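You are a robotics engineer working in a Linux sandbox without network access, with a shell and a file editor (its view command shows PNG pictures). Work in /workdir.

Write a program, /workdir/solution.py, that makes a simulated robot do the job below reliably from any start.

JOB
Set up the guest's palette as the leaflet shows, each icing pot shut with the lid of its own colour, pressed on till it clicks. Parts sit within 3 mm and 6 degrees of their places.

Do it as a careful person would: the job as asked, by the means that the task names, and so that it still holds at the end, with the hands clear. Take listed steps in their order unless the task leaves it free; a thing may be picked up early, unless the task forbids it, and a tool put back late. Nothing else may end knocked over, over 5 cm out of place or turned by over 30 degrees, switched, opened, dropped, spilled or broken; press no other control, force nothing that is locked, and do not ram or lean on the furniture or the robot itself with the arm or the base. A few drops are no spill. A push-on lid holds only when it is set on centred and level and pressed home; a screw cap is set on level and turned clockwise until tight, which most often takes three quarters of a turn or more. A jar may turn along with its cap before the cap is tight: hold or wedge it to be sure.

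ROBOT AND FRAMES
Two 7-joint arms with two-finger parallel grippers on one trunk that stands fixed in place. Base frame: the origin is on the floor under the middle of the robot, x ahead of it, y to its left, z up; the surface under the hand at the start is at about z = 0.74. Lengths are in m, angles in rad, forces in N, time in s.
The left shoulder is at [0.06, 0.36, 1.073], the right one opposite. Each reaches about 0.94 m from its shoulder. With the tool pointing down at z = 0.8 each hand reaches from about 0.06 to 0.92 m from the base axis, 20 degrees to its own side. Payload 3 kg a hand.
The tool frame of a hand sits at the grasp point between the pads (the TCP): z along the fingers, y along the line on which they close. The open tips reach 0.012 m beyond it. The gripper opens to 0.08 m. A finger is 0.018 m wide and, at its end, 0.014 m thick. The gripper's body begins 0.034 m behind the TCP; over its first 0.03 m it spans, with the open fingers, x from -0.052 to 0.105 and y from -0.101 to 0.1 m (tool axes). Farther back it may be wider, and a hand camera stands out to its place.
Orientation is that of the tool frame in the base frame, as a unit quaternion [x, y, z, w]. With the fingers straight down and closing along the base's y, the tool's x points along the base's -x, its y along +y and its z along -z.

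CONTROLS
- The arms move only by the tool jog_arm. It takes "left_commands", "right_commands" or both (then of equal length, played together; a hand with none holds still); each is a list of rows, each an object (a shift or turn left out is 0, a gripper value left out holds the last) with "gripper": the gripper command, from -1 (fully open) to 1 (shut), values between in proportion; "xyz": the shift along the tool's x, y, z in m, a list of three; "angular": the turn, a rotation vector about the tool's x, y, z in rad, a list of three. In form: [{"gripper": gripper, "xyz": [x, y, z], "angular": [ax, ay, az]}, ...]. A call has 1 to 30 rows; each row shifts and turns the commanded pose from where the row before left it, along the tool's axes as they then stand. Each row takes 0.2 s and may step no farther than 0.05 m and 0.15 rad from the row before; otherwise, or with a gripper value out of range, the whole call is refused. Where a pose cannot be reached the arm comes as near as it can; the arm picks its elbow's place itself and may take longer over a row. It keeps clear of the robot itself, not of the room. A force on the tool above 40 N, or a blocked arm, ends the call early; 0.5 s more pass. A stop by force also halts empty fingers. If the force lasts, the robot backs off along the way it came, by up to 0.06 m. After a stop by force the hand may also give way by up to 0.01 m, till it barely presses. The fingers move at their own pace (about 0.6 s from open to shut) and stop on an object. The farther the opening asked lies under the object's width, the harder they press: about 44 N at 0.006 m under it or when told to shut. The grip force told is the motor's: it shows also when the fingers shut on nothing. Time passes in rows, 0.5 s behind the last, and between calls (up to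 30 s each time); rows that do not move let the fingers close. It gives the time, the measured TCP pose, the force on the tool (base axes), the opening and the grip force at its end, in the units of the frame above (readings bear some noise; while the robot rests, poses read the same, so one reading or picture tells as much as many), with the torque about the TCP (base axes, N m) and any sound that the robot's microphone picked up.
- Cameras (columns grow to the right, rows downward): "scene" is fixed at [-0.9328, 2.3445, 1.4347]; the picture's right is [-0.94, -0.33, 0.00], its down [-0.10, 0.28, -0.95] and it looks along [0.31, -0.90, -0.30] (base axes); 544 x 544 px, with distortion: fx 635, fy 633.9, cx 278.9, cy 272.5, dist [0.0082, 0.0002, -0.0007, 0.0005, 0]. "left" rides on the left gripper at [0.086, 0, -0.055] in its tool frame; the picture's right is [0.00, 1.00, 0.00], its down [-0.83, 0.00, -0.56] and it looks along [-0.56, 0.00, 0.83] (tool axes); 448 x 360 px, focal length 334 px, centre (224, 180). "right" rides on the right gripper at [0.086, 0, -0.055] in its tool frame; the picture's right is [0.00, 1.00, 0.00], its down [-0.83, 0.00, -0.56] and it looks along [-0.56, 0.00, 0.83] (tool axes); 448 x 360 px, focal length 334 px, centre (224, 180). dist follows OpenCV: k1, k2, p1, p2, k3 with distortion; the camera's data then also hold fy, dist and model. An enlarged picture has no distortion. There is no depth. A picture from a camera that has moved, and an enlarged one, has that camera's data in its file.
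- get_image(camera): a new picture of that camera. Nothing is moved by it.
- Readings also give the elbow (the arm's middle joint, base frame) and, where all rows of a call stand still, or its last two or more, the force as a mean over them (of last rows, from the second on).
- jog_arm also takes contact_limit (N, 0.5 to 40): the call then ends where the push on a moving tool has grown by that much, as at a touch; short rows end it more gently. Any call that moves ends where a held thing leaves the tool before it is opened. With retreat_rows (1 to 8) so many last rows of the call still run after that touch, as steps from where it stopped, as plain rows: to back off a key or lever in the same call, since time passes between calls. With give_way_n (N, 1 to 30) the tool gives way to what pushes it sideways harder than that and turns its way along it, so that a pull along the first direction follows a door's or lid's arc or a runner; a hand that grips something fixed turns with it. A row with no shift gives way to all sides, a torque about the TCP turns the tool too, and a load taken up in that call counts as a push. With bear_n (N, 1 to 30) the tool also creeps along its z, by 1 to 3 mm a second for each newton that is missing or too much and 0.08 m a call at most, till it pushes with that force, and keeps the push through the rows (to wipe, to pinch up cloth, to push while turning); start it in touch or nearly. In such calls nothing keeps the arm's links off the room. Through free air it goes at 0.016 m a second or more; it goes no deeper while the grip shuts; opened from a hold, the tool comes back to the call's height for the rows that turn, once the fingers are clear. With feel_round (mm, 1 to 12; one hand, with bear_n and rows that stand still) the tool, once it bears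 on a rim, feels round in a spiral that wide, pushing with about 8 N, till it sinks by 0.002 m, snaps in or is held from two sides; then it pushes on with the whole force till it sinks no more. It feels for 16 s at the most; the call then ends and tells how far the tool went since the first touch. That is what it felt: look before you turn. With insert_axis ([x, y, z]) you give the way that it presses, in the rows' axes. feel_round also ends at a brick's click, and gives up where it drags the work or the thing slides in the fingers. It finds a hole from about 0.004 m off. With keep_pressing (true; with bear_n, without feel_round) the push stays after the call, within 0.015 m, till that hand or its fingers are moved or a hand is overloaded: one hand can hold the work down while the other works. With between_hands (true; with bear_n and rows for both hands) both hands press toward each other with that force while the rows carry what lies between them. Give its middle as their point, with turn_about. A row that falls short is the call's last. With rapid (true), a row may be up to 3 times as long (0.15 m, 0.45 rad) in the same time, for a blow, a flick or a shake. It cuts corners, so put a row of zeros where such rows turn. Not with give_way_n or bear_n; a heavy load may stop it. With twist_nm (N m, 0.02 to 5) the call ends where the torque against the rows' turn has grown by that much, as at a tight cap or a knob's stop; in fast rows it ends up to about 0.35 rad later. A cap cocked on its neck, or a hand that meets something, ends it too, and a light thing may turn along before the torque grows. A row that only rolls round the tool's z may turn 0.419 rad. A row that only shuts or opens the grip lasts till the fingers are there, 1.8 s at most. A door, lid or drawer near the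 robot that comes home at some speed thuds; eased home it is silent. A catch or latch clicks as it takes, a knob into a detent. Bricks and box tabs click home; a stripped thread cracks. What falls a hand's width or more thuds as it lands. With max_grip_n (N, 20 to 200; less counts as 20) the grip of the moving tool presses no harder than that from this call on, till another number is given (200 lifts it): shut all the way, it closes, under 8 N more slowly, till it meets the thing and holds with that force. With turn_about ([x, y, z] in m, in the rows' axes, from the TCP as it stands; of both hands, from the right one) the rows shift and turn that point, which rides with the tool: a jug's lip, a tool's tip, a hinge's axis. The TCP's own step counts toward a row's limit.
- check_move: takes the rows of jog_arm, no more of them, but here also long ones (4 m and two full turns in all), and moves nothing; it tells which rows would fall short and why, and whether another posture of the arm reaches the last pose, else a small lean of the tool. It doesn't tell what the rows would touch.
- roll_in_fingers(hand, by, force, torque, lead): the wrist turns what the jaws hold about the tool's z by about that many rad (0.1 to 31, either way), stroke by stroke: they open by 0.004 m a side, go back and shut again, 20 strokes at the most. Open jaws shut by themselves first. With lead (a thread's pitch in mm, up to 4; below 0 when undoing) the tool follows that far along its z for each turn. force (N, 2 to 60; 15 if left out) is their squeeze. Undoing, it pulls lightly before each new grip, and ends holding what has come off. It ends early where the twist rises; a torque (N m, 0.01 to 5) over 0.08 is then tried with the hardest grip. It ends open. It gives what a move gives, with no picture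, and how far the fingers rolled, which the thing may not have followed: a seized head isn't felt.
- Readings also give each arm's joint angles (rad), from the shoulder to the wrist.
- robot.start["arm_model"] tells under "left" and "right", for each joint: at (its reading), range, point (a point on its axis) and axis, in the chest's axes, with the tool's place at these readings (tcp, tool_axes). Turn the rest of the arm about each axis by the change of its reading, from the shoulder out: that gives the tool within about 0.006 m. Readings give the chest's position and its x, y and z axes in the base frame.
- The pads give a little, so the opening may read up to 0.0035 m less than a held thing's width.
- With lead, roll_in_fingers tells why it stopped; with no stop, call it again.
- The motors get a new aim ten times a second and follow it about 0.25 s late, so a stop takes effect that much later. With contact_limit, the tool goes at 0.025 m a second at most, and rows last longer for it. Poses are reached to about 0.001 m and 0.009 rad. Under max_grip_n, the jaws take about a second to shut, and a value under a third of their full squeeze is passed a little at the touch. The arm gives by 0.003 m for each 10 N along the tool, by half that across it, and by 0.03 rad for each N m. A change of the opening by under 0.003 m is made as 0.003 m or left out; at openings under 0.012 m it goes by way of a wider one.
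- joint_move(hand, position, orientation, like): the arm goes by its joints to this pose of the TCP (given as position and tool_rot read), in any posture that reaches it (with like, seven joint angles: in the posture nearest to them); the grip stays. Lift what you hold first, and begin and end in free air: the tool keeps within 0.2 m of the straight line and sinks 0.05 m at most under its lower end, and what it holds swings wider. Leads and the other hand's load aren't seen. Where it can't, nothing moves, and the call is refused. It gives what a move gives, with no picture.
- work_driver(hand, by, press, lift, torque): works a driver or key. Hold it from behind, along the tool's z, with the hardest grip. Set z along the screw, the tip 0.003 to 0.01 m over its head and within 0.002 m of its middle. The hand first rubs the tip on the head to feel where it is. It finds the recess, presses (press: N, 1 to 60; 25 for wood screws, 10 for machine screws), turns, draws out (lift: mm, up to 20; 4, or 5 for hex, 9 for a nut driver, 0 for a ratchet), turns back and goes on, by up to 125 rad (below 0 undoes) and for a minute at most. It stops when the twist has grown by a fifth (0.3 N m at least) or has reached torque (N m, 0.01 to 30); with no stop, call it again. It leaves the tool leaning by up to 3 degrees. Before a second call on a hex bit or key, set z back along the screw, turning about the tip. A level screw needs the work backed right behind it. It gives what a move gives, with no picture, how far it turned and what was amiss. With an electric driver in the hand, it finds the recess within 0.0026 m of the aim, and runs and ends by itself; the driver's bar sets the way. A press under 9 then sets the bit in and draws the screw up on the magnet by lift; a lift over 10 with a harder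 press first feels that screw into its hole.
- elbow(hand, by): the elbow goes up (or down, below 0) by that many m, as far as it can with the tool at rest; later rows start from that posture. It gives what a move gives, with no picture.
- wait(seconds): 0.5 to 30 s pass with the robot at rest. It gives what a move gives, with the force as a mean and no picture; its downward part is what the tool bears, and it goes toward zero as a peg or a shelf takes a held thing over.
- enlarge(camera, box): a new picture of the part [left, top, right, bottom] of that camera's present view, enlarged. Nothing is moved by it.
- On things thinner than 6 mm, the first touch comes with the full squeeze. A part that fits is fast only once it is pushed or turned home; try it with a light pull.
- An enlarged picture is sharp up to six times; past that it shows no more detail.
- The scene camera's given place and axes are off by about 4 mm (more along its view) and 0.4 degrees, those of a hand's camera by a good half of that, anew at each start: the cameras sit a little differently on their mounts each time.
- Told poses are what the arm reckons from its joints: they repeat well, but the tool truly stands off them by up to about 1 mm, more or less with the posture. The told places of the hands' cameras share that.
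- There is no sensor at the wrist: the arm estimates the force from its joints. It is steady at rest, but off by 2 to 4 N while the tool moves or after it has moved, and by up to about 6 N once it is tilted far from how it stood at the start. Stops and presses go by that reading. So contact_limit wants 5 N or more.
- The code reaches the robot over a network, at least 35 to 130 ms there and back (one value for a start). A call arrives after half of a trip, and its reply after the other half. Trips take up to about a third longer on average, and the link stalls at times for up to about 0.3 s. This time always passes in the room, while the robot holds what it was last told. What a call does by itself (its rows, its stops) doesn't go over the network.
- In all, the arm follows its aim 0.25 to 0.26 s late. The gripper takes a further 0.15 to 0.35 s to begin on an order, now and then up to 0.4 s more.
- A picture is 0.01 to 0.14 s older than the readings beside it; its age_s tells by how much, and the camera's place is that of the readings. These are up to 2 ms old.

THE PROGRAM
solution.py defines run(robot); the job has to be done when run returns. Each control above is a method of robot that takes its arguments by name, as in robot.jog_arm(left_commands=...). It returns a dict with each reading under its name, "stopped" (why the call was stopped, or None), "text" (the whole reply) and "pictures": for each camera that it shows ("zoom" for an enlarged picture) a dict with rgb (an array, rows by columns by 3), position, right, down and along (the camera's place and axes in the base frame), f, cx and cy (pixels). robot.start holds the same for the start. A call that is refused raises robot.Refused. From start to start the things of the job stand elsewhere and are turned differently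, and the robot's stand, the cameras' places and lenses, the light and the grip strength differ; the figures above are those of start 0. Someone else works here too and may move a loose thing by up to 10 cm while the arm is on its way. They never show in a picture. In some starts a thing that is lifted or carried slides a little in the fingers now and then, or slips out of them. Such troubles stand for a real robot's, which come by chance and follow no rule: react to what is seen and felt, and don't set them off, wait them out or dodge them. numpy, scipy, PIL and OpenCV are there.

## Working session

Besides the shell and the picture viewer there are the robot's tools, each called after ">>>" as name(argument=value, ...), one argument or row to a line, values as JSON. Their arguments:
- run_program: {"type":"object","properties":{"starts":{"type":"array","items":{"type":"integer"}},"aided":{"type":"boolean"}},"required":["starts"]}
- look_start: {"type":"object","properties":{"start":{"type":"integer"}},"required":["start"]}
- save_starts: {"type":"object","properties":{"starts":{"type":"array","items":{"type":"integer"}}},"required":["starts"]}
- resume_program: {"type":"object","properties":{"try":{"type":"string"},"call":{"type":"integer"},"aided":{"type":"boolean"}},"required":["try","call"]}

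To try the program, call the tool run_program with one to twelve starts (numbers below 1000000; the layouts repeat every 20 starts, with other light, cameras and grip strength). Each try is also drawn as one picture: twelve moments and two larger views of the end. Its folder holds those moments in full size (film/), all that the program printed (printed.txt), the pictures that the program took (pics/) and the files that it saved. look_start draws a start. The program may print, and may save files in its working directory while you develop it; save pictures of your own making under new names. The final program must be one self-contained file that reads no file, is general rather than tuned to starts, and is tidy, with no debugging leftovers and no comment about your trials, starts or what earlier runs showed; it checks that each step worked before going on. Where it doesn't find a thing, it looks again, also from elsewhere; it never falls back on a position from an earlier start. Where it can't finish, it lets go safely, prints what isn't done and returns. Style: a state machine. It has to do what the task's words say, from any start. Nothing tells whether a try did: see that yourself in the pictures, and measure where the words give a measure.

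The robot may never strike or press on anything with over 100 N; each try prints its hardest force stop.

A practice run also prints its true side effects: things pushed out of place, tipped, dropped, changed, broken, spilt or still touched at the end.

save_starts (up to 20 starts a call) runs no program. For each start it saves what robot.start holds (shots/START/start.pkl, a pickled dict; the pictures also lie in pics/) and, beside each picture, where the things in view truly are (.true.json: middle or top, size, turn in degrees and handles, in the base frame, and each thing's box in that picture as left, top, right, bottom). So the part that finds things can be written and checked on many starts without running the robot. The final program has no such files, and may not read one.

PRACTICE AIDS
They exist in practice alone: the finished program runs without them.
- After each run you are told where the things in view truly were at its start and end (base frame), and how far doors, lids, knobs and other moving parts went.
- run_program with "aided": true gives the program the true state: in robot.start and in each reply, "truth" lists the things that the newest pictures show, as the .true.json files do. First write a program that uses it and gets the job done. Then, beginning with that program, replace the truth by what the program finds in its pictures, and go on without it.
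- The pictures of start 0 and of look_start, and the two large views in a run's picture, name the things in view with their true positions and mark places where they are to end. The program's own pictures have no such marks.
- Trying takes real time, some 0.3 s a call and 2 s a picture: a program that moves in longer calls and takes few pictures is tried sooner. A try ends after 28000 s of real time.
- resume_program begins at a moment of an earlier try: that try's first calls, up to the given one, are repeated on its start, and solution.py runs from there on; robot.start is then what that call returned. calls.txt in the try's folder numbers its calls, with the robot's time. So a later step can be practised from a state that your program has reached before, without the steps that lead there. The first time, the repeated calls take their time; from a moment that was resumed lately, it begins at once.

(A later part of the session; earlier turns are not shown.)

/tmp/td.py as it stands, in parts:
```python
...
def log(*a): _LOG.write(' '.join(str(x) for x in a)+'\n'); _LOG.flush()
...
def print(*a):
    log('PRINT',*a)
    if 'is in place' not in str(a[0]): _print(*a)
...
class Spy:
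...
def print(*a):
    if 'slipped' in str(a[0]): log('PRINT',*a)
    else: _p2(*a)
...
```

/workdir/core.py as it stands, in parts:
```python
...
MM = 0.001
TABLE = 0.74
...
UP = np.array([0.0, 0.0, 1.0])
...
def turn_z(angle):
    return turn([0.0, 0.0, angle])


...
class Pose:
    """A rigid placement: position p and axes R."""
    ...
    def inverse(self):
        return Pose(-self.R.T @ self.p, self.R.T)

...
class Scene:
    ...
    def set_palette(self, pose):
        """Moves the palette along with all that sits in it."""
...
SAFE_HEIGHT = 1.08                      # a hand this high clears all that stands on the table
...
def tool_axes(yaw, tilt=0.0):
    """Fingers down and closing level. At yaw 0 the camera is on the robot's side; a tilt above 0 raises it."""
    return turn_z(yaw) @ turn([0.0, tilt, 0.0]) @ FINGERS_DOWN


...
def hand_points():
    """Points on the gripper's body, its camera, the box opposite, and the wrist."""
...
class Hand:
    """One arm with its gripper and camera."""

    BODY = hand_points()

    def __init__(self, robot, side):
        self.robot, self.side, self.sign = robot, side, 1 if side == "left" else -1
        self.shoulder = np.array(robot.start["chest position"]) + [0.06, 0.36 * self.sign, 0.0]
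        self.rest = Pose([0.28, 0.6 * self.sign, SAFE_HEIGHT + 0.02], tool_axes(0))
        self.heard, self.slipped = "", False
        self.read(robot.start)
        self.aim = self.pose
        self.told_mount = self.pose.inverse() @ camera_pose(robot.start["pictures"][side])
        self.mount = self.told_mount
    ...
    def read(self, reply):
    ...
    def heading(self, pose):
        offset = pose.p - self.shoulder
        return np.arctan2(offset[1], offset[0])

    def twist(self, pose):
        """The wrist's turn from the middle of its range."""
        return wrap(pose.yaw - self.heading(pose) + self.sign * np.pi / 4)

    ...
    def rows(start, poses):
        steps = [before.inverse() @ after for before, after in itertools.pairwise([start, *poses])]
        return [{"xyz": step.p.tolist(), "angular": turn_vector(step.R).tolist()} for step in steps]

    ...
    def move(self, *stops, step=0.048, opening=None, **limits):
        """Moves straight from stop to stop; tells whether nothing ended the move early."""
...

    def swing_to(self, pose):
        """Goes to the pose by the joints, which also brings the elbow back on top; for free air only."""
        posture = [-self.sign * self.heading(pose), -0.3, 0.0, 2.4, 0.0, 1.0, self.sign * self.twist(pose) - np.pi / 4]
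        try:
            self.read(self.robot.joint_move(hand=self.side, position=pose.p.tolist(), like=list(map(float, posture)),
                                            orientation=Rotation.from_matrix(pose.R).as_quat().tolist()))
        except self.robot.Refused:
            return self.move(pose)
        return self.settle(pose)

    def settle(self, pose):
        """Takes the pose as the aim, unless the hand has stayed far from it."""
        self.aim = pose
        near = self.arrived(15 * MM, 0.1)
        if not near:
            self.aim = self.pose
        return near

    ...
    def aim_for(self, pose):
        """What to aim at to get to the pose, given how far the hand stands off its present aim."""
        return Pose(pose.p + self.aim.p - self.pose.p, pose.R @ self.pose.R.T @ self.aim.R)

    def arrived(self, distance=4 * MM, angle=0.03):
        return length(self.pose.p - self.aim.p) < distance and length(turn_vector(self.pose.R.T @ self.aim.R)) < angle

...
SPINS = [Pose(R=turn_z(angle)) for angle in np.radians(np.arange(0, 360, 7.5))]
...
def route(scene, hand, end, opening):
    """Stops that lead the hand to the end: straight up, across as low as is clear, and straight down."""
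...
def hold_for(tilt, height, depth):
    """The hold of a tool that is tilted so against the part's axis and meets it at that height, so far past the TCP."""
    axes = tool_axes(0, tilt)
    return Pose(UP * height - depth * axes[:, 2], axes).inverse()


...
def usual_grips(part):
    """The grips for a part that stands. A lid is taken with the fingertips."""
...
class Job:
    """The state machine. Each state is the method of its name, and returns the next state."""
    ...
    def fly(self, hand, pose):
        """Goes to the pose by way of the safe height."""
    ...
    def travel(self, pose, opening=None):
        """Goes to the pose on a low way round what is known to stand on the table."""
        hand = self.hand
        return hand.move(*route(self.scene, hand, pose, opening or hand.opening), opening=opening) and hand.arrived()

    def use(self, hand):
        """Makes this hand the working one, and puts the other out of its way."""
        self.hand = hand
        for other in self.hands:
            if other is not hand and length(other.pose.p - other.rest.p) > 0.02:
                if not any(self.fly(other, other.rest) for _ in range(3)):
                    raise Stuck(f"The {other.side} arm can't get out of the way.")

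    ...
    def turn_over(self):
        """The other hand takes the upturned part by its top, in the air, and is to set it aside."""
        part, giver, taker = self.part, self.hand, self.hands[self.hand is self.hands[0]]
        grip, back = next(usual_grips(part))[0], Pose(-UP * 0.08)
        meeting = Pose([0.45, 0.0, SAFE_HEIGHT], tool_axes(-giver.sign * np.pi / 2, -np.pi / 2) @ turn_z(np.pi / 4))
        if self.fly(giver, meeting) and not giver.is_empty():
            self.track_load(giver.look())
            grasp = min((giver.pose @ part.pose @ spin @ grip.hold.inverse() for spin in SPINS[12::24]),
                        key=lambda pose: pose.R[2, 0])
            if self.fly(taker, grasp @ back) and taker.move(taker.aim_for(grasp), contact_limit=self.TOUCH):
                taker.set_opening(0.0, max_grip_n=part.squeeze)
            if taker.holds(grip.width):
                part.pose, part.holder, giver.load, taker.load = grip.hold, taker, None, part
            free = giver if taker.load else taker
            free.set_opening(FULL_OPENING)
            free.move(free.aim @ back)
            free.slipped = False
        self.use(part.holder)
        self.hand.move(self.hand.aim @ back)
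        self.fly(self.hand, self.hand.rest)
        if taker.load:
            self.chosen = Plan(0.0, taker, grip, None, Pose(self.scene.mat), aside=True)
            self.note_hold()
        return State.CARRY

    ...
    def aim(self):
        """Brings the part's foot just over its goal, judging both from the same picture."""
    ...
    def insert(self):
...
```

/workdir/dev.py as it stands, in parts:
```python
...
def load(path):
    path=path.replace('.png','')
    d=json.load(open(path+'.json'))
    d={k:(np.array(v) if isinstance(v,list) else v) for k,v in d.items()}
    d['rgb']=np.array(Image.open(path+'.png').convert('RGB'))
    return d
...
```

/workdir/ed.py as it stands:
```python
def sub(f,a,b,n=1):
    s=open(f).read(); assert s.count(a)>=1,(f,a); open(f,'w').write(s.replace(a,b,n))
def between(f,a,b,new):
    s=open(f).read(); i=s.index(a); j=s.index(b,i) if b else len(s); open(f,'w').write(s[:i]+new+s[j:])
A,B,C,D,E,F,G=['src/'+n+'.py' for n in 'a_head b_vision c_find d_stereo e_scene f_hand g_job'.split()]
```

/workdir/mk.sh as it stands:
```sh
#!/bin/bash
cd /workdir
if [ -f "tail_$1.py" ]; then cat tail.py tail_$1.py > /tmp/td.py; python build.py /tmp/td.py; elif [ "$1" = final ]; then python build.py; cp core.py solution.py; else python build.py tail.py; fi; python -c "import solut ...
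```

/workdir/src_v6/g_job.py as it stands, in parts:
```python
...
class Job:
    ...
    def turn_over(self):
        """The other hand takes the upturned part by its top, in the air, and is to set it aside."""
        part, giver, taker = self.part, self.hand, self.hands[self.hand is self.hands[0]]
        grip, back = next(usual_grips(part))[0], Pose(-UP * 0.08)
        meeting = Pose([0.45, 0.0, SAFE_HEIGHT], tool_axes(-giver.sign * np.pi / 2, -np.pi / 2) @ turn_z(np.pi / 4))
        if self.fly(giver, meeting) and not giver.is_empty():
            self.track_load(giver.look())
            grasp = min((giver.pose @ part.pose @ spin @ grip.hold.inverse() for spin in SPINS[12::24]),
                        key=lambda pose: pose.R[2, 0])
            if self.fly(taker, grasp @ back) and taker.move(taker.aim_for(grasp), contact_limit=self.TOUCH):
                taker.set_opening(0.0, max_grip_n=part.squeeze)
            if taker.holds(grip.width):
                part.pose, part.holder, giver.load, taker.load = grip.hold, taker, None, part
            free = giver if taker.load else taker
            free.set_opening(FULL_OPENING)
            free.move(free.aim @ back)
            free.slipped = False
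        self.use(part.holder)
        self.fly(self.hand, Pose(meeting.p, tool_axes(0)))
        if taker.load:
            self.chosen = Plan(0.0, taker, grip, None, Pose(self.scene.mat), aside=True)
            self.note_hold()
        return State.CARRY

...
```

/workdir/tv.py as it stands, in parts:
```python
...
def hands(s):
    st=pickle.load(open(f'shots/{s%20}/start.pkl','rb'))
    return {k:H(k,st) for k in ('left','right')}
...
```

```bash
cd /workdir && cat > drift.py <<'EOF'
import pickle,sys,glob,numpy as np
from scipy.spatial.transform import Rotation as Ro
for f in sorted(sum((glob.glob(f'runs/{a}*/views.pkl') for a in sys.argv[1].split(',')),[])):
    V=pickle.load(open(f,'rb')); rows=[]
    for n,v in V.items():
        d=(v['pose'][0]-v['aim'][0])*1e3; a=Ro.from_matrix(v['pose'][1]@v['aim'][1].T).as_rotvec()
        rows.append((n,v['side'],np.linalg.norm(d),np.linalg.norm(a),d,a))
    if len(sys.argv)>2:
        for r in rows:
            if r[1]==sys.argv[2] and r[0]>int(sys.argv[3]): print(r[0],r[1],np.round(r[4],1),np.round(r[5],3))
    else:
        m=max(rows,key=lambda r:r[2]); k=max(rows,key=lambda r:r[3])
        print(f[5:-10],'max mm %.1f @%d'%(m[2],m[0]),'max rad %.3f @%d'%(k[3],k[0]),'p90 %.1f %.3f'%(np.percentile([r[2] for r in rows],90),np.percentile([r[3] for r in rows],90)))
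EOF
python drift.py 029_start56 left 250; python drift.py 025,028,029
```

```text
253 left [-1.   0.1  0.8] [ 0.     0.    -0.004]
257 left [-0.9 -0.2  0.9] [-0.    -0.002  0.003]
264 left [-1.2 -0.   0.7] [-0.002  0.002 -0.001]
268 left [-1.5 -0.3  0.8] [0.004 0.003 0.001]
271 left [-1.7  0.   1.2] [-0.001  0.003  0.001]
275 left [-1.1  0.6  0.9] [-0.004  0.002  0.002]
279 left [-1.   0.3  1.1] [0.001 0.002 0.003]
286 left [-1.4  0.1  0.8] [0.004 0.003 0.   ]
290 left [-0.9  0.2  0.8] [0.003 0.001 0.004]
293 left [-0.7  0.6  1. ] [ 0.004 -0.     0.002]
297 left [-1.2 -0.1  1.2] [-0.001 -0.002 -0.001]
305 left [ 0.  -0.2  0.2] [ 0. -0. -0.]
310 left [-0.   0.1 -0. ] [ 0.002 -0.001  0.001]
315 left [0.5 0.  0.3] [ 0.005 -0.002  0.001]
318 left [-0.2  0.2 -0.1] [ 0.    -0.004  0.003]
321 left [ 0.2 -0.1  0. ] [ 0.003 -0.003  0.001]
324 left [-0.6  0.1  0.6] [ 0.005 -0.003 -0.003]
328 left [-0.6  0.3  1. ] [ 0.002  0.004 -0.003]
333 left [-0.4 -0.   0.5] [-0.     0.004  0.002]
337 left [-0.   0.1  1.2] [-0.002 -0.002  0.002]
346 left [-0.4  0.3 -0.1] [-0.003 -0.001 -0.001]
351 left [0.1 0.3 0.5] [ 0.    -0.001  0.001]
356 left [-0.4 -0.4 -0.4] [ 0.004 -0.002 -0.003]
359 left [-0.5  0.5  0.1] [ 0.004 -0.002  0.002]
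362 left [ 0.3 -0.1  0.3] [ 0.002 -0.001 -0.002]
365 left [-0.3  0.2  1.2] [-0.003 -0.003 -0.002]
369 left [-0.1  0.3  0.8] [ 0.     0.    -0.002]
372 left [-0.5  0.2  0.4] [ 0.     0.    -0.004]
376 left [-0.4 -0.4  1.1] [-0.001 -0.002  0.003]
380 left [-0.2 -0.2  0.4] [0.001 0.002 0.   ]
396 left [-0.1  0.2  0.5] [-0.004 -0.003  0.001]
400 left [-0.6 -0.3  0.6] [-0.004  0.001  0.002]
403 left [-0.5  0.   1.3] [-0.001  0.004  0.003]
407 left [-0.6  0.   0.9] [0.001 0.002 0.   ]
415 left [ 0.  -0.   0.2] [ 0.    -0.001  0.001]
420 left [-0.4 -0.6  0.3] [-0.     0.001  0.   ]
425 left [-0.2  0.3  0.1] [-0.001 -0.004 -0.   ]
428 left [-0.2 -0.3 -0. ] [ 0.003 -0.002  0.   ]
431 left [-0.1 -0.1  0.4] [ 0.001 -0.004 -0.006]
434 left [-0.6 -0.2  0.5] [-0.    -0.001 -0.001]
438 left [-0.9 -0.4  0.3] [-0.002  0.001  0.   ]
441 left [-0.4 -0.1  0.6] [-0.004  0.001  0.   ]
445 left [-0.4 -0.   0.9] [0.001 0.002 0.   ]
449 left [-0.5 -0.   0.8] [ 0.    -0.004  0.   ]
466 left [-0.9  0.   0.8] [-0.002 -0.004 -0.   ]
585 left [-3.7 -0.5 -0.5] [ 0.003  0.005 -0.006]
588 left [-4.  -0.6 -0.8] [-0.002  0.005 -0.002]
592 left [-4.2 -0.5 -1. ] [-0.     0.004 -0.004]
025_start110 max mm 4.2 @519 max rad 0.009 @534 p90 2.6 0.008
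025_start111 max mm 2.8 @481 max rad 0.010 @246 p90 1.3 0.007
025_start112 max mm 1.5 @529 max rad 0.008 @286 p90 1.1 0.006
025_start113 max mm 2.2 @598 max rad 0.012 @372 p90 1.3 0.007
025_start114 max mm 3.1 @256 max rad 0.009 @151 p90 1.3 0.006
025_start115 max mm 3.7 @393 max rad 0.013 @293 p90 2.0 0.007
025_start116 max mm 3.3 @628 max rad 0.009 @640 p90 2.5 0.006
025_start117 max mm 1.3 @286 max rad 0.007 @34 p90 0.9 0.007
025_start118 max mm 2.3 @272 max rad 0.012 @250 p90 1.1 0.006
025_start119 max mm 2.9 @396 max rad 0.010 @427 p90 2.2 0.007
025_start120 max mm 1.9 @230 max rad 0.008 @153 p90 1.3 0.006
025_start121 max mm 1.6 @231 max rad 0.010 @570 p90 1.2 0.006
028_start61 max mm 3.7 @572 max rad 0.011 @495 p90 1.1 0.006
028_start62 max mm 3.7 @464 max rad 0.010 @634 p90 1.0 0.006
028_start64 max mm 1.7 @390 max rad 0.013 @401 p90 1.0 0.006
028_start65 max mm 1.7 @31 max rad 0.008 @486 p90 1.3 0.006
028_start66 max mm 1.6 @314 max rad 0.010 @771 p90 1.1 0.006
028_start67 max mm 2.6 @518 max rad 0.012 @771 p90 1.4 0.006
028_start68 max mm 3.7 @682 max rad 0.008 @686 p90 1.2 0.006
028_start69 max mm 1.9 @273 max rad 0.011 @255 p90 1.3 0.007
029_start56 max mm 4.3 @592 max rad 0.009 @128 p90 1.4 0.006
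029_start58 max mm 3.3 @273 max rad 0.009 @224 p90 1.0 0.006
029_start59 max mm 2.7 @430 max rad 0.010 @419 p90 1.3 0.006
029_start64 max mm 1.9 @224 max rad 0.007 @260 p90 1.0 0.005
029_start69 max mm 1.8 @273 max rad 0.008 @178 p90 1.1 0.006
029_start70 max mm 1.8 @289 max rad 0.009 @254 p90 1.1 0.006
```

```bash
cd /workdir
cat > /tmp/e2.py <<'EOF'
import sys; sys.path.insert(0,'/workdir')
from ed import *
sub(G,'''        return hand.move(*route(self.scene, hand, pose, opening or hand.opening), opening=opening) and hand.arrived()
''','''        if not hand.move(*route(self.scene, hand, pose, opening or hand.opening), opening=opening):
            return False
        if hand.arrived(2.5 * MM):
            return True
        hand.aim = hand.pose        # rows are relative, so small errors add up over a long way
        return hand.move(pose, contact_limit=self.TOUCH) and hand.arrived()
''')
EOF
python /tmp/e2.py; awk '$1>=854 && $1<=869' runs/028_start61/joints.txt; echo; awk '$1>=351 && $1<=366' runs/028_start65/joints.txt; echo;  awk '$1>=217 && $1<=232' runs/027_start60/joints.txt; sed -n 556,566p runs/029_start69/calls.txt; cat build.py
```

```text
854 jog_arm left [0.3627, -0.0095, 0.7756] [0.946, 0.422, -0.113, 2.492, -0.525, 0.098, 1.108]
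855 jog_arm left [0.362, -0.0095, 1.0809] [0.808, -0.288, 0.103, 2.395, -0.096, 0.899, 0.705]
856 joint_move left [0.4498, 0.0001, 1.0801] [2.094, -1.529, -1.487, 2.635, 0.34, -0.024, -2.604]
859 jog_arm right [0.2799, -0.5999, 1.0998] [-0.822, -0.74, -0.007, 2.663, -0.003, 1.213, -0.822]
860 joint_move right [0.4617, -0.0983, 1.0804] [1.747, -0.456, -1.567, 2.501, 1.407, 1.272, -1.714]
861 jog_arm right [0.4607, -0.0979, 1.0692] [1.806, -0.475, -1.632, 2.501, 1.4, 1.269, -1.744]
862 jog_arm right [0.4515, -0.0196, 1.0796] [2.005, -0.464, -1.613, 2.461, 1.574, 1.148, -1.784]
863 jog_arm right [0.4516, -0.0197, 1.0796] [2.002, -0.464, -1.609, 2.464, 1.581, 1.147, -1.789]
864 jog_arm left [0.4502, 0.0003, 1.08] [2.093, -1.525, -1.489, 2.632, 0.34, -0.01, -2.602]
865 jog_arm left [0.4489, 0.0801, 1.0797] [1.792, -1.487, -1.487, 2.726, 0.316, 0.199, -2.566]
866 jog_arm left [0.4494, 0.0802, 1.0797] [1.792, -1.487, -1.489, 2.724, 0.316, 0.201, -2.566]
867 joint_move left [0.2797, 0.6001, 1.1002] [-0.826, -0.738, -0.003, 2.662, -0.003, 1.216, -0.826]
868 jog_arm right [0.4517, -0.0197, 1.0803] [1.997, -0.464, -1.604, 2.464, 1.583, 1.145, -1.785]
869 joint_move right [0.4499, -0.0001, 1.0799] [0.752, -0.056, -0.009, 2.112, 0.003, 1.087, 0.742]

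351 jog_arm left [0.4415, 0.0784, 0.7805] [0.562, 0.408, 0.065, 2.4, -0.122, 0.422, -2.217]
352 jog_arm left [0.4404, 0.0781, 1.0805] [0.51, -0.18, 0.129, 2.229, 0.0, 1.178, -2.316]
353 joint_move left [0.4495, 0.0004, 1.08] [2.093, -1.531, -1.496, 2.641, 0.29, -0.026, -2.564]
356 jog_arm right [0.2798, -0.6003, 1.0998] [-0.824, -0.735, -0.003, 2.66, -0.005, 1.22, -0.822]
357 joint_move right [0.4745, -0.0956, 1.0807] [-0.654, 0.279, 0.778, 2.342, 1.466, 1.733, -1.766]
358 jog_arm right [0.4737, -0.0953, 1.0563] [-0.632, 0.351, 0.757, 2.335, 1.431, 1.698, -1.812]
359 jog_arm right [0.4532, -0.0216, 1.0768] [-0.545, 0.288, 0.85, 2.363, 1.607, 1.613, -1.813]
360 jog_arm right [0.4536, -0.0216, 1.0764] [-0.545, 0.288, 0.85, 2.363, 1.607, 1.611, -1.812]
361 jog_arm left [0.4484, -0.0009, 1.0817] [2.094, -1.538, -1.496, 2.637, 0.286, -0.014, -2.566]
362 jog_arm left [0.4489, 0.0802, 1.0803] [1.792, -1.508, -1.499, 2.731, 0.264, 0.185, -2.534]
363 jog_arm left [0.4498, 0.0803, 1.0802] [1.794, -1.508, -1.499, 2.73, 0.262, 0.19, -2.534]
364 joint_move left [0.2803, 0.6007, 1.1002] [-0.82, -0.735, -0.009, 2.66, -0.005, 1.216, -0.829]
365 jog_arm right [0.4533, -0.022, 1.0805] [-0.548, 0.272, 0.852, 2.367, 1.614, 1.618, -1.805]
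366 joint_move right [0.4502, 0.0004, 1.0804] [0.639, -0.058, 0.105, 2.114, 0.005, 1.082, 0.737]

217 jog_arm left [0.359, -0.0843, 0.7751] [1.121, 0.511, -0.126, 2.339, -0.009, 0.14, 0.363]
218 jog_arm left [0.3593, -0.0849, 1.0804] [1.133, -0.119, -0.136, 2.224, -0.098, 0.881, 0.391]
219 joint_move left [0.4504, 0.0003, 1.0803] [2.094, -1.531, -1.489, 2.635, 0.332, -0.028, -2.595]
222 jog_arm right [0.2804, -0.5994, 1.1] [-0.82, -0.737, -0.005, 2.66, -0.003, 1.22, -0.824]
223 joint_move right [0.461, -0.0981, 1.08] [1.747, -0.456, -1.566, 2.506, 1.415, 1.272, -1.717]
224 jog_arm right [0.4606, -0.0978, 1.0691] [1.798, -0.466, -1.623, 2.506, 1.408, 1.267, -1.74]
225 jog_arm right [0.4514, -0.0188, 1.0795] [2.005, -0.463, -1.613, 2.464, 1.585, 1.15, -1.785]
226 jog_arm right [0.4515, -0.0188, 1.0794] [2.005, -0.463, -1.613, 2.464, 1.585, 1.148, -1.782]
227 jog_arm left [0.4501, 0.0001, 1.0804] [2.093, -1.527, -1.491, 2.632, 0.33, -0.014, -2.592]
228 jog_arm left [0.4492, 0.0801, 1.0802] [1.792, -1.491, -1.489, 2.726, 0.305, 0.197, -2.557]
229 jog_arm left [0.4496, 0.0797, 1.0801] [1.794, -1.491, -1.489, 2.724, 0.305, 0.199, -2.557]
230 joint_move left [0.28, 0.6004, 1.1001] [-0.824, -0.735, -0.007, 2.66, -0.002, 1.218, -0.827]
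231 jog_arm right [0.4514, -0.0189, 1.08] [2.002, -0.463, -1.609, 2.464, 1.585, 1.148, -1.78]
232 joint_move right [0.4506, 0.0001, 1.0801] [0.813, -0.056, -0.066, 2.112, -0.005, 1.084, 0.745]
556 835.8 s jog_arm
557 837.1 s jog_arm
558 838.8 s jog_arm
559 840.0 s wait
560 840.2 s get_image
561 841.3 s jog_arm
562 843.8 s jog_arm
563 847.6 s joint_move
564 848.8 s wait
565 849.0 s get_image
566 850.4 s jog_arm
import glob,sys
src=''.join(open(f).read() for f in sorted(glob.glob('src/*.py')))
open('core.py','w').write(src)
tail=open(sys.argv[1]).read() if len(sys.argv)>1 else ''
open('solution.py' if len(sys.argv)>1 or '--final' in sys.argv else 'core_only.txt','w').write(src+tail)
```

```bash
cd /workdir && cat > /tmp/e3.py <<'EOF'
import sys; sys.path.insert(0,'/workdir')
from ed import *
between(F,'    def swing_to(self, pose):','    def settle(self, pose):','''    def swing_to(self, pose):
        """Goes to the pose by the joints, which also brings the elbow back on top; for free air only."""
        posture = [-self.sign * self.heading(pose), -0.3, 0.0, 2.4, 0.0, 1.0, self.sign * self.twist(pose) - np.pi / 4]
        if pose.lean < 2.3:
            posture = self.SIDEWAYS_POSTURE
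        for wish in ({"like": list(map(float, posture))}, {}):
            try:
                self.read(self.robot.joint_move(hand=self.side, position=pose.p.tolist(), **wish,
                                                orientation=Rotation.from_matrix(pose.R).as_quat().tolist()))
            except self.robot.Refused:
                continue
            return self.settle(pose)
        return self.move(pose)

''')
sub(F,'''    BODY = hand_points()
''','''    BODY = hand_points()
    SIDEWAYS_POSTURE = (1.85, -0.4, -1.45, 2.5, 1.65, 1.1, -2.5)        # the fingers point at the other hand
''')
sub(G,'''        self.hand.move(self.hand.aim @ back)
        self.fly(self.hand, self.hand.rest)
''','''        self.fly(self.hand, Pose(meeting.p, tool_axes(0)))
''')
EOF
python /tmp/e3.py; cat > tail_post.py <<'EOF'

# harness: the hand-over's moves with empty hands
def run(robot):
    global _J
    _J=J=Job(Spy(robot)); rng=np.random.default_rng(3)
    J.scene.set_palette(Pose([.5,0,TABLE]))
    part=J.scene.parts['lid','teal']; grip=next(usual_grips(part))[0]; back=Pose(-UP*.08)
    for k in (0,1):
      for tilt in (145,160,180,200,215):
        giver,taker=J.hands[k],J.hands[1-k]
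        J.use(giver); p=Pose([rng.uniform(.35,.6),giver.sign*rng.uniform(-.1,.35),SAFE_HEIGHT])
        J.fly(giver,Pose(p.p,tool_axes(giver.heading(p)+rng.uniform(-2.2,2.2)-giver.sign*np.pi/4)))
        hold=hold_for(np.radians(tilt),.0055,.0085)
        meeting=Pose([0.45,0.0,SAFE_HEIGHT],tool_axes(-giver.sign*np.pi/2,-np.pi/2)@turn_z(np.pi/4))
        a=J.fly(giver,meeting); g=giver.joints
        grasp=min((giver.pose@hold@spin@grip.hold.inverse() for spin in SPINS[12::24]),key=lambda pose:pose.R[2,0])
        b=J.fly(taker,grasp@back); c=taker.move(taker.aim_for(grasp),contact_limit=7); t=taker.joints
        d=giver.move(giver.aim@back); J.use(taker)
        e=J.fly(taker,Pose(meeting.p,tool_axes(0)))
        log(giver.side,tilt,a,b,c,d,e,'lean %.2f'%grasp.lean,np.round(g,1),np.round(t,1),np.round(taker.joints,1))
EOF
./mk.sh post
```

```text
(no output)
```

>>> run_program(
  starts=[69],
  aided=true,
)

```text
start 69: the program ran to its end; ended at 356 s after 141 calls; force stops 0; side effects: none; picture: runs/030_start69/film.png
truly, at the start (base frame, m): welled palette middle [0.472, -0.163, 0.757], turned -90.0 degrees; icing pot middle [0.483, 0.047, 0.757], turned -118.0 degrees; icing pot middle [0.396, 0.079, 0.757], turned 63.0 degrees; icing pot middle [0.595, 0.057, 0.757], turned -155.0 degrees; icing pot middle [0.322, 0.083, 0.757], turned -105.0 degrees; icing pot middle [0.313, 0.018, 0.757], turned 170.0 degrees; icing pot middle [0.645, -0.205, 0.757], turned -172.0 degrees; sprinkle shaker middle [0.316, -0.097, 0.77], turned -175.0 degrees; sprinkle shaker middle [0.688, 0.163, 0.77], turned -153.0 degrees; round brush middle [0.575, -0.359, 0.813], turned -90.0 degrees; flat brush middle [0.575, -0.411, 0.806],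 turned -90.0 degrees; pot lid middle [0.385, -0.394, 0.745], turned 64.0 degrees; pot lid middle [0.309, -0.243, 0.745], turned 161.0 degrees; pot lid middle [0.492, -0.399, 0.745], turned -68.0 degrees; pot lid middle [0.506, -0.489, 0.745], turned -79.0 degrees; pot lid middle [0.757, -0.416, 0.745], turned 119.0 degrees
truly, at the end (base frame, m): welled palette middle [0.472, -0.163, 0.757], turned -90.0 degrees; icing pot middle [0.483, 0.047, 0.757], turned -118.0 degrees; icing pot middle [0.396, 0.079, 0.757], turned 63.0 degrees; icing pot middle [0.595, 0.057, 0.757], turned -155.0 degrees; icing pot middle [0.322, 0.083, 0.757], turned -105.0 degrees; icing pot middle [0.313, 0.018, 0.757], turned 170.0 degrees; icing pot middle [0.645, -0.205, 0.757], turned -172.0 degrees; sprinkle shaker middle [0.316, -0.097, 0.77], turned -175.0 degrees; sprinkle shaker middle [0.688, 0.163, 0.77], turned -153.0 degrees; round brush middle [0.575, -0.359, 0.813], turned -90.0 degrees; flat brush middle [0.575, -0.411, 0.806], turned -90.0 degrees; pot lid middle [0.385, -0.394, 0.745], turned 64.0 degrees; pot lid middle [0.309, -0.243, 0.745], turned 161.0 degrees; pot lid middle [0.492, -0.399, 0.745], turned -68.0 degrees; pot lid middle [0.506, -0.489, 0.745], turned -79.0 degrees; pot lid middle [0.313, -0.488, 0.745], turned 141.0 degrees
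```

```bash
cd /workdir && cat runs/030_start69/log.txt | cut -c1-230
```

```text
left 145 True True True True True lean 1.15 [ 0.9 -0.1 -0.5  2.5  1.9  1.3 -3.3] [ 2.3 -0.8 -2.   2.2  1.2  1.4 -1.8] [ 0.8 -0.1 -0.   2.1  0.   1.1  0.7]
left 160 True True True True True lean 1.33 [ 0.6 -0.1 -0.2  2.5  1.9  1.3 -3.3] [ 2.2 -0.6 -1.8  2.4  1.4  1.2 -1.8] [ 0.8 -0.1 -0.1  2.1 -0.   1.1  0.7]
left 180 True True True True True lean 1.57 [ 1.  -0.1 -0.6  2.5  1.9  1.3 -3.3] [ 1.1 -0.1 -0.7  2.5  1.8  1.3 -1.7] [ 1.  -0.1 -0.2  2.1 -0.   1.1  0.8]
left 200 True True True True True lean 1.81 [ 0.9 -0.1 -0.5  2.5  1.9  1.3 -3.3] [ 1.7 -0.5 -1.1  2.5  1.9  0.4 -1.9] [ 0.9 -0.1 -0.1  2.1 -0.   1.1  0.8]
left 215 True True True True True lean 1.99 [ 1.  -0.1 -0.5  2.5  1.9  1.3 -3.3] [ 1.2 -0.3 -0.4  2.5  2.2  0.3 -1.8] [ 0.8 -0.1 -0.1  2.1 -0.   1.1  0.7]
right 145 True True True True True lean 1.15 [ 1.9 -0.4 -1.4  2.5  1.8  1.  -1.8] [ 0.8 -0.  -0.3  2.7  2.6  1.6 -3.6] [ 0.8 -0.1 -0.1  2.1 -0.   1.1  0.7]
right 160 True True True True True lean 1.33 [ 1.9 -0.4 -1.4  2.5  1.8  1.  -1.8] [ 0.9 -0.1 -0.5  2.7  2.3  1.5 -3.5] [ 0.9 -0.1 -0.1  2.1 -0.   1.1  0.8]
right 180 True True True True True lean 1.57 [ 1.9 -0.4 -1.4  2.5  1.8  1.  -1.8] [ 2.  -1.4 -1.4  2.6  1.   0.1 -3.1] [ 0.9 -0.1 -0.1  2.1 -0.   1.1  0.7]
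right 200 True True True True True lean 1.82 [ 1.9 -0.4 -1.4  2.5  1.8  1.  -1.8] [ 1.8 -0.3 -1.3  2.4  1.3  1.1 -3. ] [ 0.9 -0.1 -0.1  2.1 -0.   1.1  0.8]
right 215 True True True True True lean 1.99 [ 1.9 -0.4 -1.4  2.5  1.8  1.  -1.8] [ 2.  -0.3 -1.5  2.3  1.   1.2 -2.8] [ 0.8 -0.1 -0.1  2.1 -0.   1.1  0.7]
```

```bash
cd /workdir && ./mk.sh lids
```

```text
(no output)
```

>>> run_program(
  starts=[69,64,56,58,70],
  aided=true,
)

```text
start 69: the program ran to its end; ended at 1244 s after 810 calls; force stops 0; side effects: none; picture: runs/031_start69/film.png
truly, at the start (base frame, m): welled palette middle [0.472, -0.163, 0.757], turned -90.0 degrees; icing pot middle [0.483, 0.047, 0.757], turned -118.0 degrees; icing pot middle [0.396, 0.079, 0.757], turned 63.0 degrees; icing pot middle [0.595, 0.057, 0.757], turned -155.0 degrees; icing pot middle [0.322, 0.083, 0.757], turned -105.0 degrees; icing pot middle [0.313, 0.018, 0.757], turned 170.0 degrees; icing pot middle [0.645, -0.205, 0.757], turned -172.0 degrees; sprinkle shaker middle [0.316, -0.097, 0.77], turned -175.0 degrees; sprinkle shaker middle [0.688, 0.163, 0.77], turned -153.0 degrees; round brush middle [0.575, -0.359, 0.813], turned -90.0 degrees; flat brush middle [0.575, -0.411, 0.806], turned -90.0 degrees; pot lid middle [0.385, -0.394, 0.745], turned 64.0 degrees; pot lid middle [0.309, -0.243, 0.745], turned 161.0 degrees; pot lid middle [0.492, -0.399, 0.745], turned -68.0 degrees; pot lid middle [0.506, -0.489, 0.745], turned -79.0 degrees; pot lid middle [0.757, -0.416, 0.745], turned 119.0 degrees
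truly, at the end (base frame, m): welled palette middle [0.474, -0.164, 0.757], turned -90.0 degrees; icing pot middle [0.554, -0.19, 0.76], turned -117.0 degrees; icing pot middle [0.533, -0.25, 0.76], turned 56.0 degrees; icing pot middle [0.483, -0.284, 0.76], turned -155.0 degrees; icing pot middle [0.426, -0.262, 0.76], turned -136.0 degrees; icing pot middle [0.392, -0.144, 0.76], turned -156.0 degrees; sprinkle shaker middle [0.316, -0.097, 0.77], turned -175.0 degrees; sprinkle shaker middle [0.688, 0.163, 0.77], turned -153.0 degrees; round brush middle [0.575, -0.359, 0.813], turned -90.0 degrees; flat brush middle [0.575, -0.411, 0.806], turned -90.0 degrees; pot lid middle [0.554, -0.19, 0.775], turned 54.0 degrees; pot lid middle [0.533, -0.25, 0.775], turned -172.0 degrees; pot lid middle [0.483, -0.284, 0.775], turned 21.0 degrees; pot lid middle [0.426, -0.262, 0.775], turned -31.0 degrees; pot lid middle [0.392, -0.144, 0.775], turned -100.0 degrees; roof biscuit middle [0.325, -0.611, 0.744], turned -88.0 degrees

start 64: the program ran to its end; ended at 1204 s after 830 calls; force stops 0; side effects: none; picture: runs/031_start64/film.png
truly, at the start (base frame, m): welled palette middle [0.468, -0.008, 0.757], turned -90.0 degrees; icing pot middle [0.309, 0.113, 0.757], turned 98.0 degrees; icing pot middle [0.301, -0.004, 0.757], turned -50.0 degrees; icing pot middle [0.415, 0.244, 0.757], turned -142.0 degrees; icing pot middle [0.324, 0.261, 0.757], turned -174.0 degrees; icing pot middle [0.61, 0.262, 0.757], turned -22.0 degrees; icing pot middle [0.301, 0.186, 0.757], turned 115.0 degrees; sprinkle shaker middle [0.486, 0.27, 0.77], turned 116.0 degrees; sprinkle shaker middle [0.62, 0.06, 0.77], turned -103.0 degrees; round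 brush middle [0.576, -0.214, 0.813], turned -90.0 degrees; flat brush middle [0.576, -0.266, 0.806], turned -90.0 degrees; pot lid middle [0.657, -0.347, 0.745], turned -167.0 degrees; pot lid middle [0.671, -0.271, 0.745], turned -112.0 degrees; pot lid middle [0.303, -0.315, 0.745], turned -67.0 degrees; pot lid middle [0.381, -0.32, 0.745], turned -103.0 degrees; pot lid middle [0.427, -0.219, 0.745], turned -164.0 degrees
truly, at the end (base frame, m): welled palette middle [0.47, -0.008, 0.757], turned -90.0 degrees; icing pot middle [0.551, -0.035, 0.76], turned 98.0 degrees; icing pot middle [0.529, -0.093, 0.76], turned -50.0 degrees; icing pot middle [0.48, -0.128, 0.76], turned -141.0 degrees; icing pot middle [0.423, -0.106, 0.76], turned -110.0 degrees; sprinkle shaker middle [0.486, 0.27, 0.77], turned 116.0 degrees; sprinkle shaker middle [0.62, 0.06, 0.77], turned -103.0 degrees; round brush middle [0.576, -0.214, 0.813], turned -90.0 degrees; flat brush middle [0.576, -0.266, 0.806], turned -90.0 degrees; pot lid middle [0.551, -0.035, 0.775], turned 38.0 degrees; pot lid middle [0.529, -0.093, 0.775], turned -104.0 degrees; pot lid middle [0.48, -0.128, 0.775], turned -73.0 degrees; pot lid middle [0.423, -0.106, 0.775], turned 41.0 degrees; roof biscuit middle [0.325, -0.461, 0.744], turned -88.0 degrees; roof biscuit middle [0.412, -0.459, 0.744], turned -92.0 degrees; wall biscuit middle [0.487, -0.46, 0.778], turned -90.0 degrees

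start 56: the program ran to its end; ended at 1354 s after 921 calls; force stops 0; side effects: none; picture: runs/031_start56/film.png
truly, at the start (base frame, m): welled palette middle [0.641, -0.007, 0.757], turned -91.0 degrees; icing pot middle [0.597, 0.287, 0.757], turned -155.0 degrees; icing pot middle [0.487, 0.23, 0.757], turned 29.0 degrees; icing pot middle [0.665, 0.218, 0.757], turned 27.0 degrees; icing pot middle [0.431, 0.071, 0.757], turned -142.0 degrees; icing pot middle [0.789, 0.217, 0.757], turned -53.0 degrees; icing pot middle [0.892, 0.206, 0.757], turned -133.0 degrees; sprinkle shaker middle [0.459, 0.169, 0.77], turned -77.0 degrees; sprinkle shaker middle [0.575, 0.202, 0.77], turned 65.0 degrees; round brush middle [0.71, -0.215, 0.813], turned -91.0 degrees; flat brush middle [0.708, -0.267, 0.806], turned -91.0 degrees; pot lid middle [0.467, -0.254, 0.745], turned -41.0 degrees; pot lid middle [0.586, -0.222, 0.745], turned -95.0 degrees; pot lid middle [0.708, -0.342, 0.745], turned -26.0 degrees; pot lid middle [0.628, -0.344, 0.745], turned 75.0 degrees; pot lid middle [0.476, -0.01, 0.745], turned -90.0 degrees
truly, at the end (base frame, m): welled palette middle [0.64, -0.006, 0.757], turned -90.0 degrees; icing pot middle [0.562, -0.05, 0.76], turned -54.0 degrees; icing pot middle [0.558, 0.013, 0.76], turned -141.0 degrees; sprinkle shaker middle [0.459, 0.169, 0.77], turned -77.0 degrees; sprinkle shaker middle [0.575, 0.202, 0.77], turned 65.0 degrees; round brush middle [0.71, -0.215, 0.813], turned -91.0 degrees; flat brush middle [0.708, -0.267, 0.806], turned -91.0 degrees; pot lid middle [0.699, -0.091, 0.775], turned 73.0 degrees; pot lid middle [0.562, -0.05, 0.775], turned -102.0 degrees; pot lid middle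 [0.558, 0.013, 0.775], turned 173.0 degrees; roof biscuit middle [0.475, -0.461, 0.744], turned -88.0 degrees

start 58: the program ran to its end; ended at 1277 s after 847 calls; force stops 0; side effects: none; picture: runs/031_start58/film.png
truly, at the start (base frame, m): welled palette middle [0.47, -0.094, 0.757], turned -90.0 degrees; icing pot middle [0.273, 0.144, 0.757], turned -118.0 degrees; icing pot middle [0.412, 0.106, 0.757], turned 78.0 degrees; icing pot middle [0.444, 0.19, 0.757], turned -65.0 degrees; icing pot middle [0.313, -0.009, 0.757], turned -89.0 degrees; icing pot middle [0.628, -0.113, 0.757], turned 153.0 degrees; icing pot middle [0.575, 0.112, 0.757], turned 153.0 degrees; sprinkle shaker middle [0.577, 0.218, 0.77], turned 118.0 degrees; sprinkle shaker middle [0.652, 0.157, 0.77], turned -172.0 degrees; round brush middle [0.575, -0.322, 0.813], turned -109.0 degrees; flat brush middle [0.558, -0.372, 0.806], turned -109.0 degrees; pot lid middle [0.327, -0.43, 0.745], turned 44.0 degrees; pot lid middle [0.446, -0.32, 0.745], turned 97.0 degrees; pot lid middle [0.306, -0.093, 0.745], turned 177.0 degrees; pot lid middle [0.415, -0.42, 0.745], turned 9.0 degrees; pot lid middle [0.359, -0.305, 0.745], turned 68.0 degrees
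truly, at the end (base frame, m): welled palette middle [0.471, -0.092, 0.757], turned -90.0 degrees; icing pot middle [0.552, -0.119, 0.76], turned -125.0 degrees; icing pot middle [0.53, -0.178, 0.76], turned 78.0 degrees; icing pot middle [0.423, -0.189, 0.76], turned -112.0 degrees; sprinkle shaker middle [0.577, 0.218, 0.77], turned 118.0 degrees; sprinkle shaker middle [0.652, 0.157, 0.77], turned -172.0 degrees; round brush middle [0.575, -0.322, 0.813], turned -109.0 degrees; flat brush middle [0.558, -0.372, 0.806], turned -109.0 degrees; pot lid middle [0.408, 0.113, 0.745], turned -147.0 degrees; pot lid middle [0.479, -0.213, 0.775], turned 125.0 degrees; pot lid middle [0.423, -0.189, 0.775], turned -2.0 degrees; pot lid middle [0.394, -0.134, 0.775], turned 99.0 degrees; pot lid middle [0.389, -0.072, 0.775], turned -96.0 degrees; roof biscuit middle [0.325, -0.561, 0.744], turned -88.0 degrees; roof biscuit middle [0.412, -0.559, 0.744], turned -92.0 degrees; wall biscuit middle [0.487, -0.56, 0.778], turned -90.0 degrees

start 70: the program ran to its end; ended at 1238 s after 854 calls; force stops 0; side effects: none; picture: runs/031_start70/film.png
truly, at the start (base frame, m): welled palette middle [0.47, 0.005, 0.757], turned -90.0 degrees; icing pot middle [0.494, 0.221, 0.757], turned 109.0 degrees; icing pot middle [0.297, 0.092, 0.757], turned 151.0 degrees; icing pot middle [0.334, 0.202, 0.757], turned -80.0 degrees; icing pot middle [0.423, 0.286, 0.757], turned 7.0 degrees; icing pot middle [0.735, 0.259, 0.757], turned 136.0 degrees; icing pot middle [0.399, 0.205, 0.757], turned -171.0 degrees; sprinkle shaker middle [0.578, 0.2, 0.77], turned 122.0 degrees; sprinkle shaker middle [0.673, 0.287, 0.77], turned -179.0 degrees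; round brush middle [0.559, -0.204, 0.813], turned -92.0 degrees; flat brush middle [0.557, -0.256, 0.806], turned -92.0 degrees; pot lid middle [0.306, -0.002, 0.745], turned 59.0 degrees; pot lid middle [0.596, -0.331, 0.745], turned -137.0 degrees; pot lid middle [0.448, -0.27, 0.745], turned -12.0 degrees; brush block middle [0.558, -0.23, 0.756], turned -92.0 degrees; gable biscuit middle [0.571, -0.46, 0.807], turned -90.0 degrees
truly, at the end (base frame, m): welled palette middle [0.472, 0.005, 0.757], turned -89.0 degrees; icing pot middle [0.389, 0.025, 0.76], turned -171.0 degrees; sprinkle shaker middle [0.578, 0.2, 0.77], turned 122.0 degrees; sprinkle shaker middle [0.673, 0.287, 0.77], turned -179.0 degrees; round brush middle [0.559, -0.204, 0.813], turned -92.0 degrees; flat brush middle [0.557, -0.256, 0.806], turned -92.0 degrees; pot lid middle [0.531, -0.08, 0.775], turned 140.0 degrees; pot lid middle [0.424, -0.092, 0.775], turned 106.0 degrees; pot lid middle [0.395, -0.039, 0.775], turned 54.0 degrees; pot lid middle [0.389, 0.025, 0.775], turned -22.0 degrees; roof biscuit middle [0.325, -0.461, 0.744], turned -88.0 degrees; roof biscuit middle [0.412, -0.459, 0.744], turned -92.0 degrees; wall biscuit middle [0.487, -0.46, 0.778], turned -90.0 degrees; grooved board middle [0.46, -0.715, 0.747], turned -90.0 degrees; wall biscuit middle [0.529, -0.46, 0.778], turned -90.0 degrees; gable biscuit middle [0.571, -0.46, 0.807], turned -90.0 degrees
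```

```bash
cd /workdir && python sm.py 031 | cut -c1-260; python drift.py 031
```

```text
== 031_start56
#299 teal lid SLIP; z4 e43.3 t0.0/0; P(l c5 rel0 aside0) z0 e81.8 t0.0/0; P(l c0 rel0 seat)  => OK 136s
#410 orange lid SLIP; z0 e0.5 t0.0/0; P(l c0 rel0 seat)  => OK 74s
#473 purple lid GONE; z0 e0.5 t0.0/0; P(r c0 rel0 seat) purple lid SLIP; z0 e0.6 t0.0/0; P(r c1 rel0 seat)  => OK 139s
#583 green lid SLIP; z23 e1.4 t164.0/161; P(l c30 rel160 aside180) fingers didn't get round the green lid.; z21 e0.9 t163.2/161; P(r c34 rel-160 aside180) fingers didn't get round the green lid.; z23 e1.7 t166.7/161; P(l c38 rel-160 aside180) P(r c0 rel0 seat)
#753 pink lid SLIP; z11 e0.5 t180.0/180; P(r c21 rel170 aside180) REFUSED P(r c1 rel0 seat)  => OK 149s
#862 yellow lid SLIP; z0 e0.9 t0.0/0; P(r c0 rel0 seat)  => OK 75s
#919 Not done: white shaker, black shaker, red brush, blue brush.;  => END
== 031_start58
#279 teal lid SLIP; z0 e77.4 t0.0/0; P(r c0 rel0 seat)  => OK 79s
#347 orange lid SLIP; z0 e1.5 t0.0/0; P(r c0 rel0 seat)  => OK 83s
#415 purple lid SLIP; z0 e1.2 t0.0/0; P(r c0 rel0 seat)  => OK 77s
#482 green lid SLIP; z40 e0.9 t7.0/0; P(r c5 rel0 aside0) z0 e1.5 t0.0/0; P(r c0 rel0 seat)  => OK 151s
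#592 pink lid SLIP; z13 e1.0 t22.1/24; P(r c8 rel20 aside0) z0 e1.6 t0.0/0; P(r c0 rel0 seat)  => OK 152s
#703 yellow lid SLIP; z28 e0.7 t127.4/126; P(r c21 rel130 aside90) z23 e1.7 t90.1/90; P(r c3 rel90 aside50) z0 e1.9 t0.0/0; P(r c0 rel0 seat) yellow lid NOGRIP; z0 e1.4 t0.0/0;  => OK 198s
#845 Not done: yellow lid, white shaker, black shaker, red brush, blue brush.;  => END
== 031_start64
#336 teal lid SLIP; z37 e201.3 t1.9/0; P(l c6 rel0 aside0) z0 e255.0 t0.0/0; P(l c0 rel0 seat)  => OK 135s
#439 orange lid SLIP; z0 e1.1 t0.0/0; P(r c0 rel0 seat)  => OK 85s
#507 purple lid SLIP; z0 e1.0 t0.0/0; P(r c1 rel0 seat)  => OK 74s
#575 green lid SLIP; z0 e0.8 t9.9/0; NOPLAN green lid.; P(r c4 rel12 seat)  => OK 115s
#667 pink lid SLIP; z0 e0.7 t0.0/0; P(r c0 rel0 seat)  => OK 74s
#735 yellow lid SLIP; z11 e0.8 t180.0/180; P(r c23 rel170 aside180) REFUSED P(l c0 rel0 seat)  => OK 150s
#828 Not done: white shaker, black shaker, red brush, blue brush.;  => END
== 031_start69
#275 teal lid SLIP; z0 e0.9 t0.0/0; P(r c15 rel36 seat) SHORT P(r c31 rel36 seat) SLID  => OK 100s
#353 orange lid SLIP; z6 e0.8 t18.1/17; P(r c6 rel20 aside0) z0 e1.1 t0.0/0; P(r c0 rel0 seat)  => OK 153s
#462 purple lid SLIP; z0 e0.6 t0.0/0; P(r c4 rel0 seat)  => OK 76s
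#530 green lid SLIP; z11 e0.7 t180.0/180; P(r c21 rel170 aside180) REFUSED P(r c1 rel0 seat)  => OK 164s
#639 pink lid SLIP; z0 e0.5 t0.0/0; P(l c3 rel0 seat)  => OK 81s
#711 yellow lid SLIP; z39 e0.7 t6.7/4; P(r c5 rel0 aside0) z0 e0.5 t0.0/0; P(r c0 rel0 seat)  => OK 151s
#808 Not done: white shaker, black shaker, red brush, blue brush.;  => END
== 031_start70
#279 teal lid SLIP; z27 e1.4 t89.5/90; P(r c16 rel90 aside50) SLID z0 e1.7 t0.0/0; P(r c0 rel0 seat)  => OK 141s
#392 orange lid SLIP; z0 e0.8 t0.0/0; P(l c0 rel0 seat)  => OK 89s
#466 purple lid SLIP; z34 e1.1 t20.5/13; P(r c6 rel0 aside0) z0 e0.6 t0.0/0; P(r c0 rel0 seat)  => OK 144s
#577 green lid SLIP; z11 e1.3 t180.0/180; P(r c22 rel170 aside180) REFUSED P(l c0 rel0 seat)  => OK 150s
#684 pink lid SLIP; z2 e0.8 t8.2/5; P(r c4 rel0 aside0) z0 e1.8 t0.0/0; P(r c0 rel0 seat)  => OK 152s
#796 yellow lid SLIP; z0 e1.3 t0.0/0; P(r c0 rel0 seat)  => OK 72s
#852 Not done: white shaker, black shaker, red brush, blue brush.;  => END
031_start56 max mm 3.0 @685 max rad 0.011 @747 p90 1.1 0.006
031_start58 max mm 1.9 @224 max rad 0.007 @639 p90 1.2 0.006
031_start64 max mm 1.5 @242 max rad 0.007 @539 p90 0.9 0.006
031_start69 max mm 1.7 @524 max rad 0.009 @552 p90 1.1 0.006
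031_start70 max mm 2.4 @249 max rad 0.011 @246 p90 1.2 0.006
```

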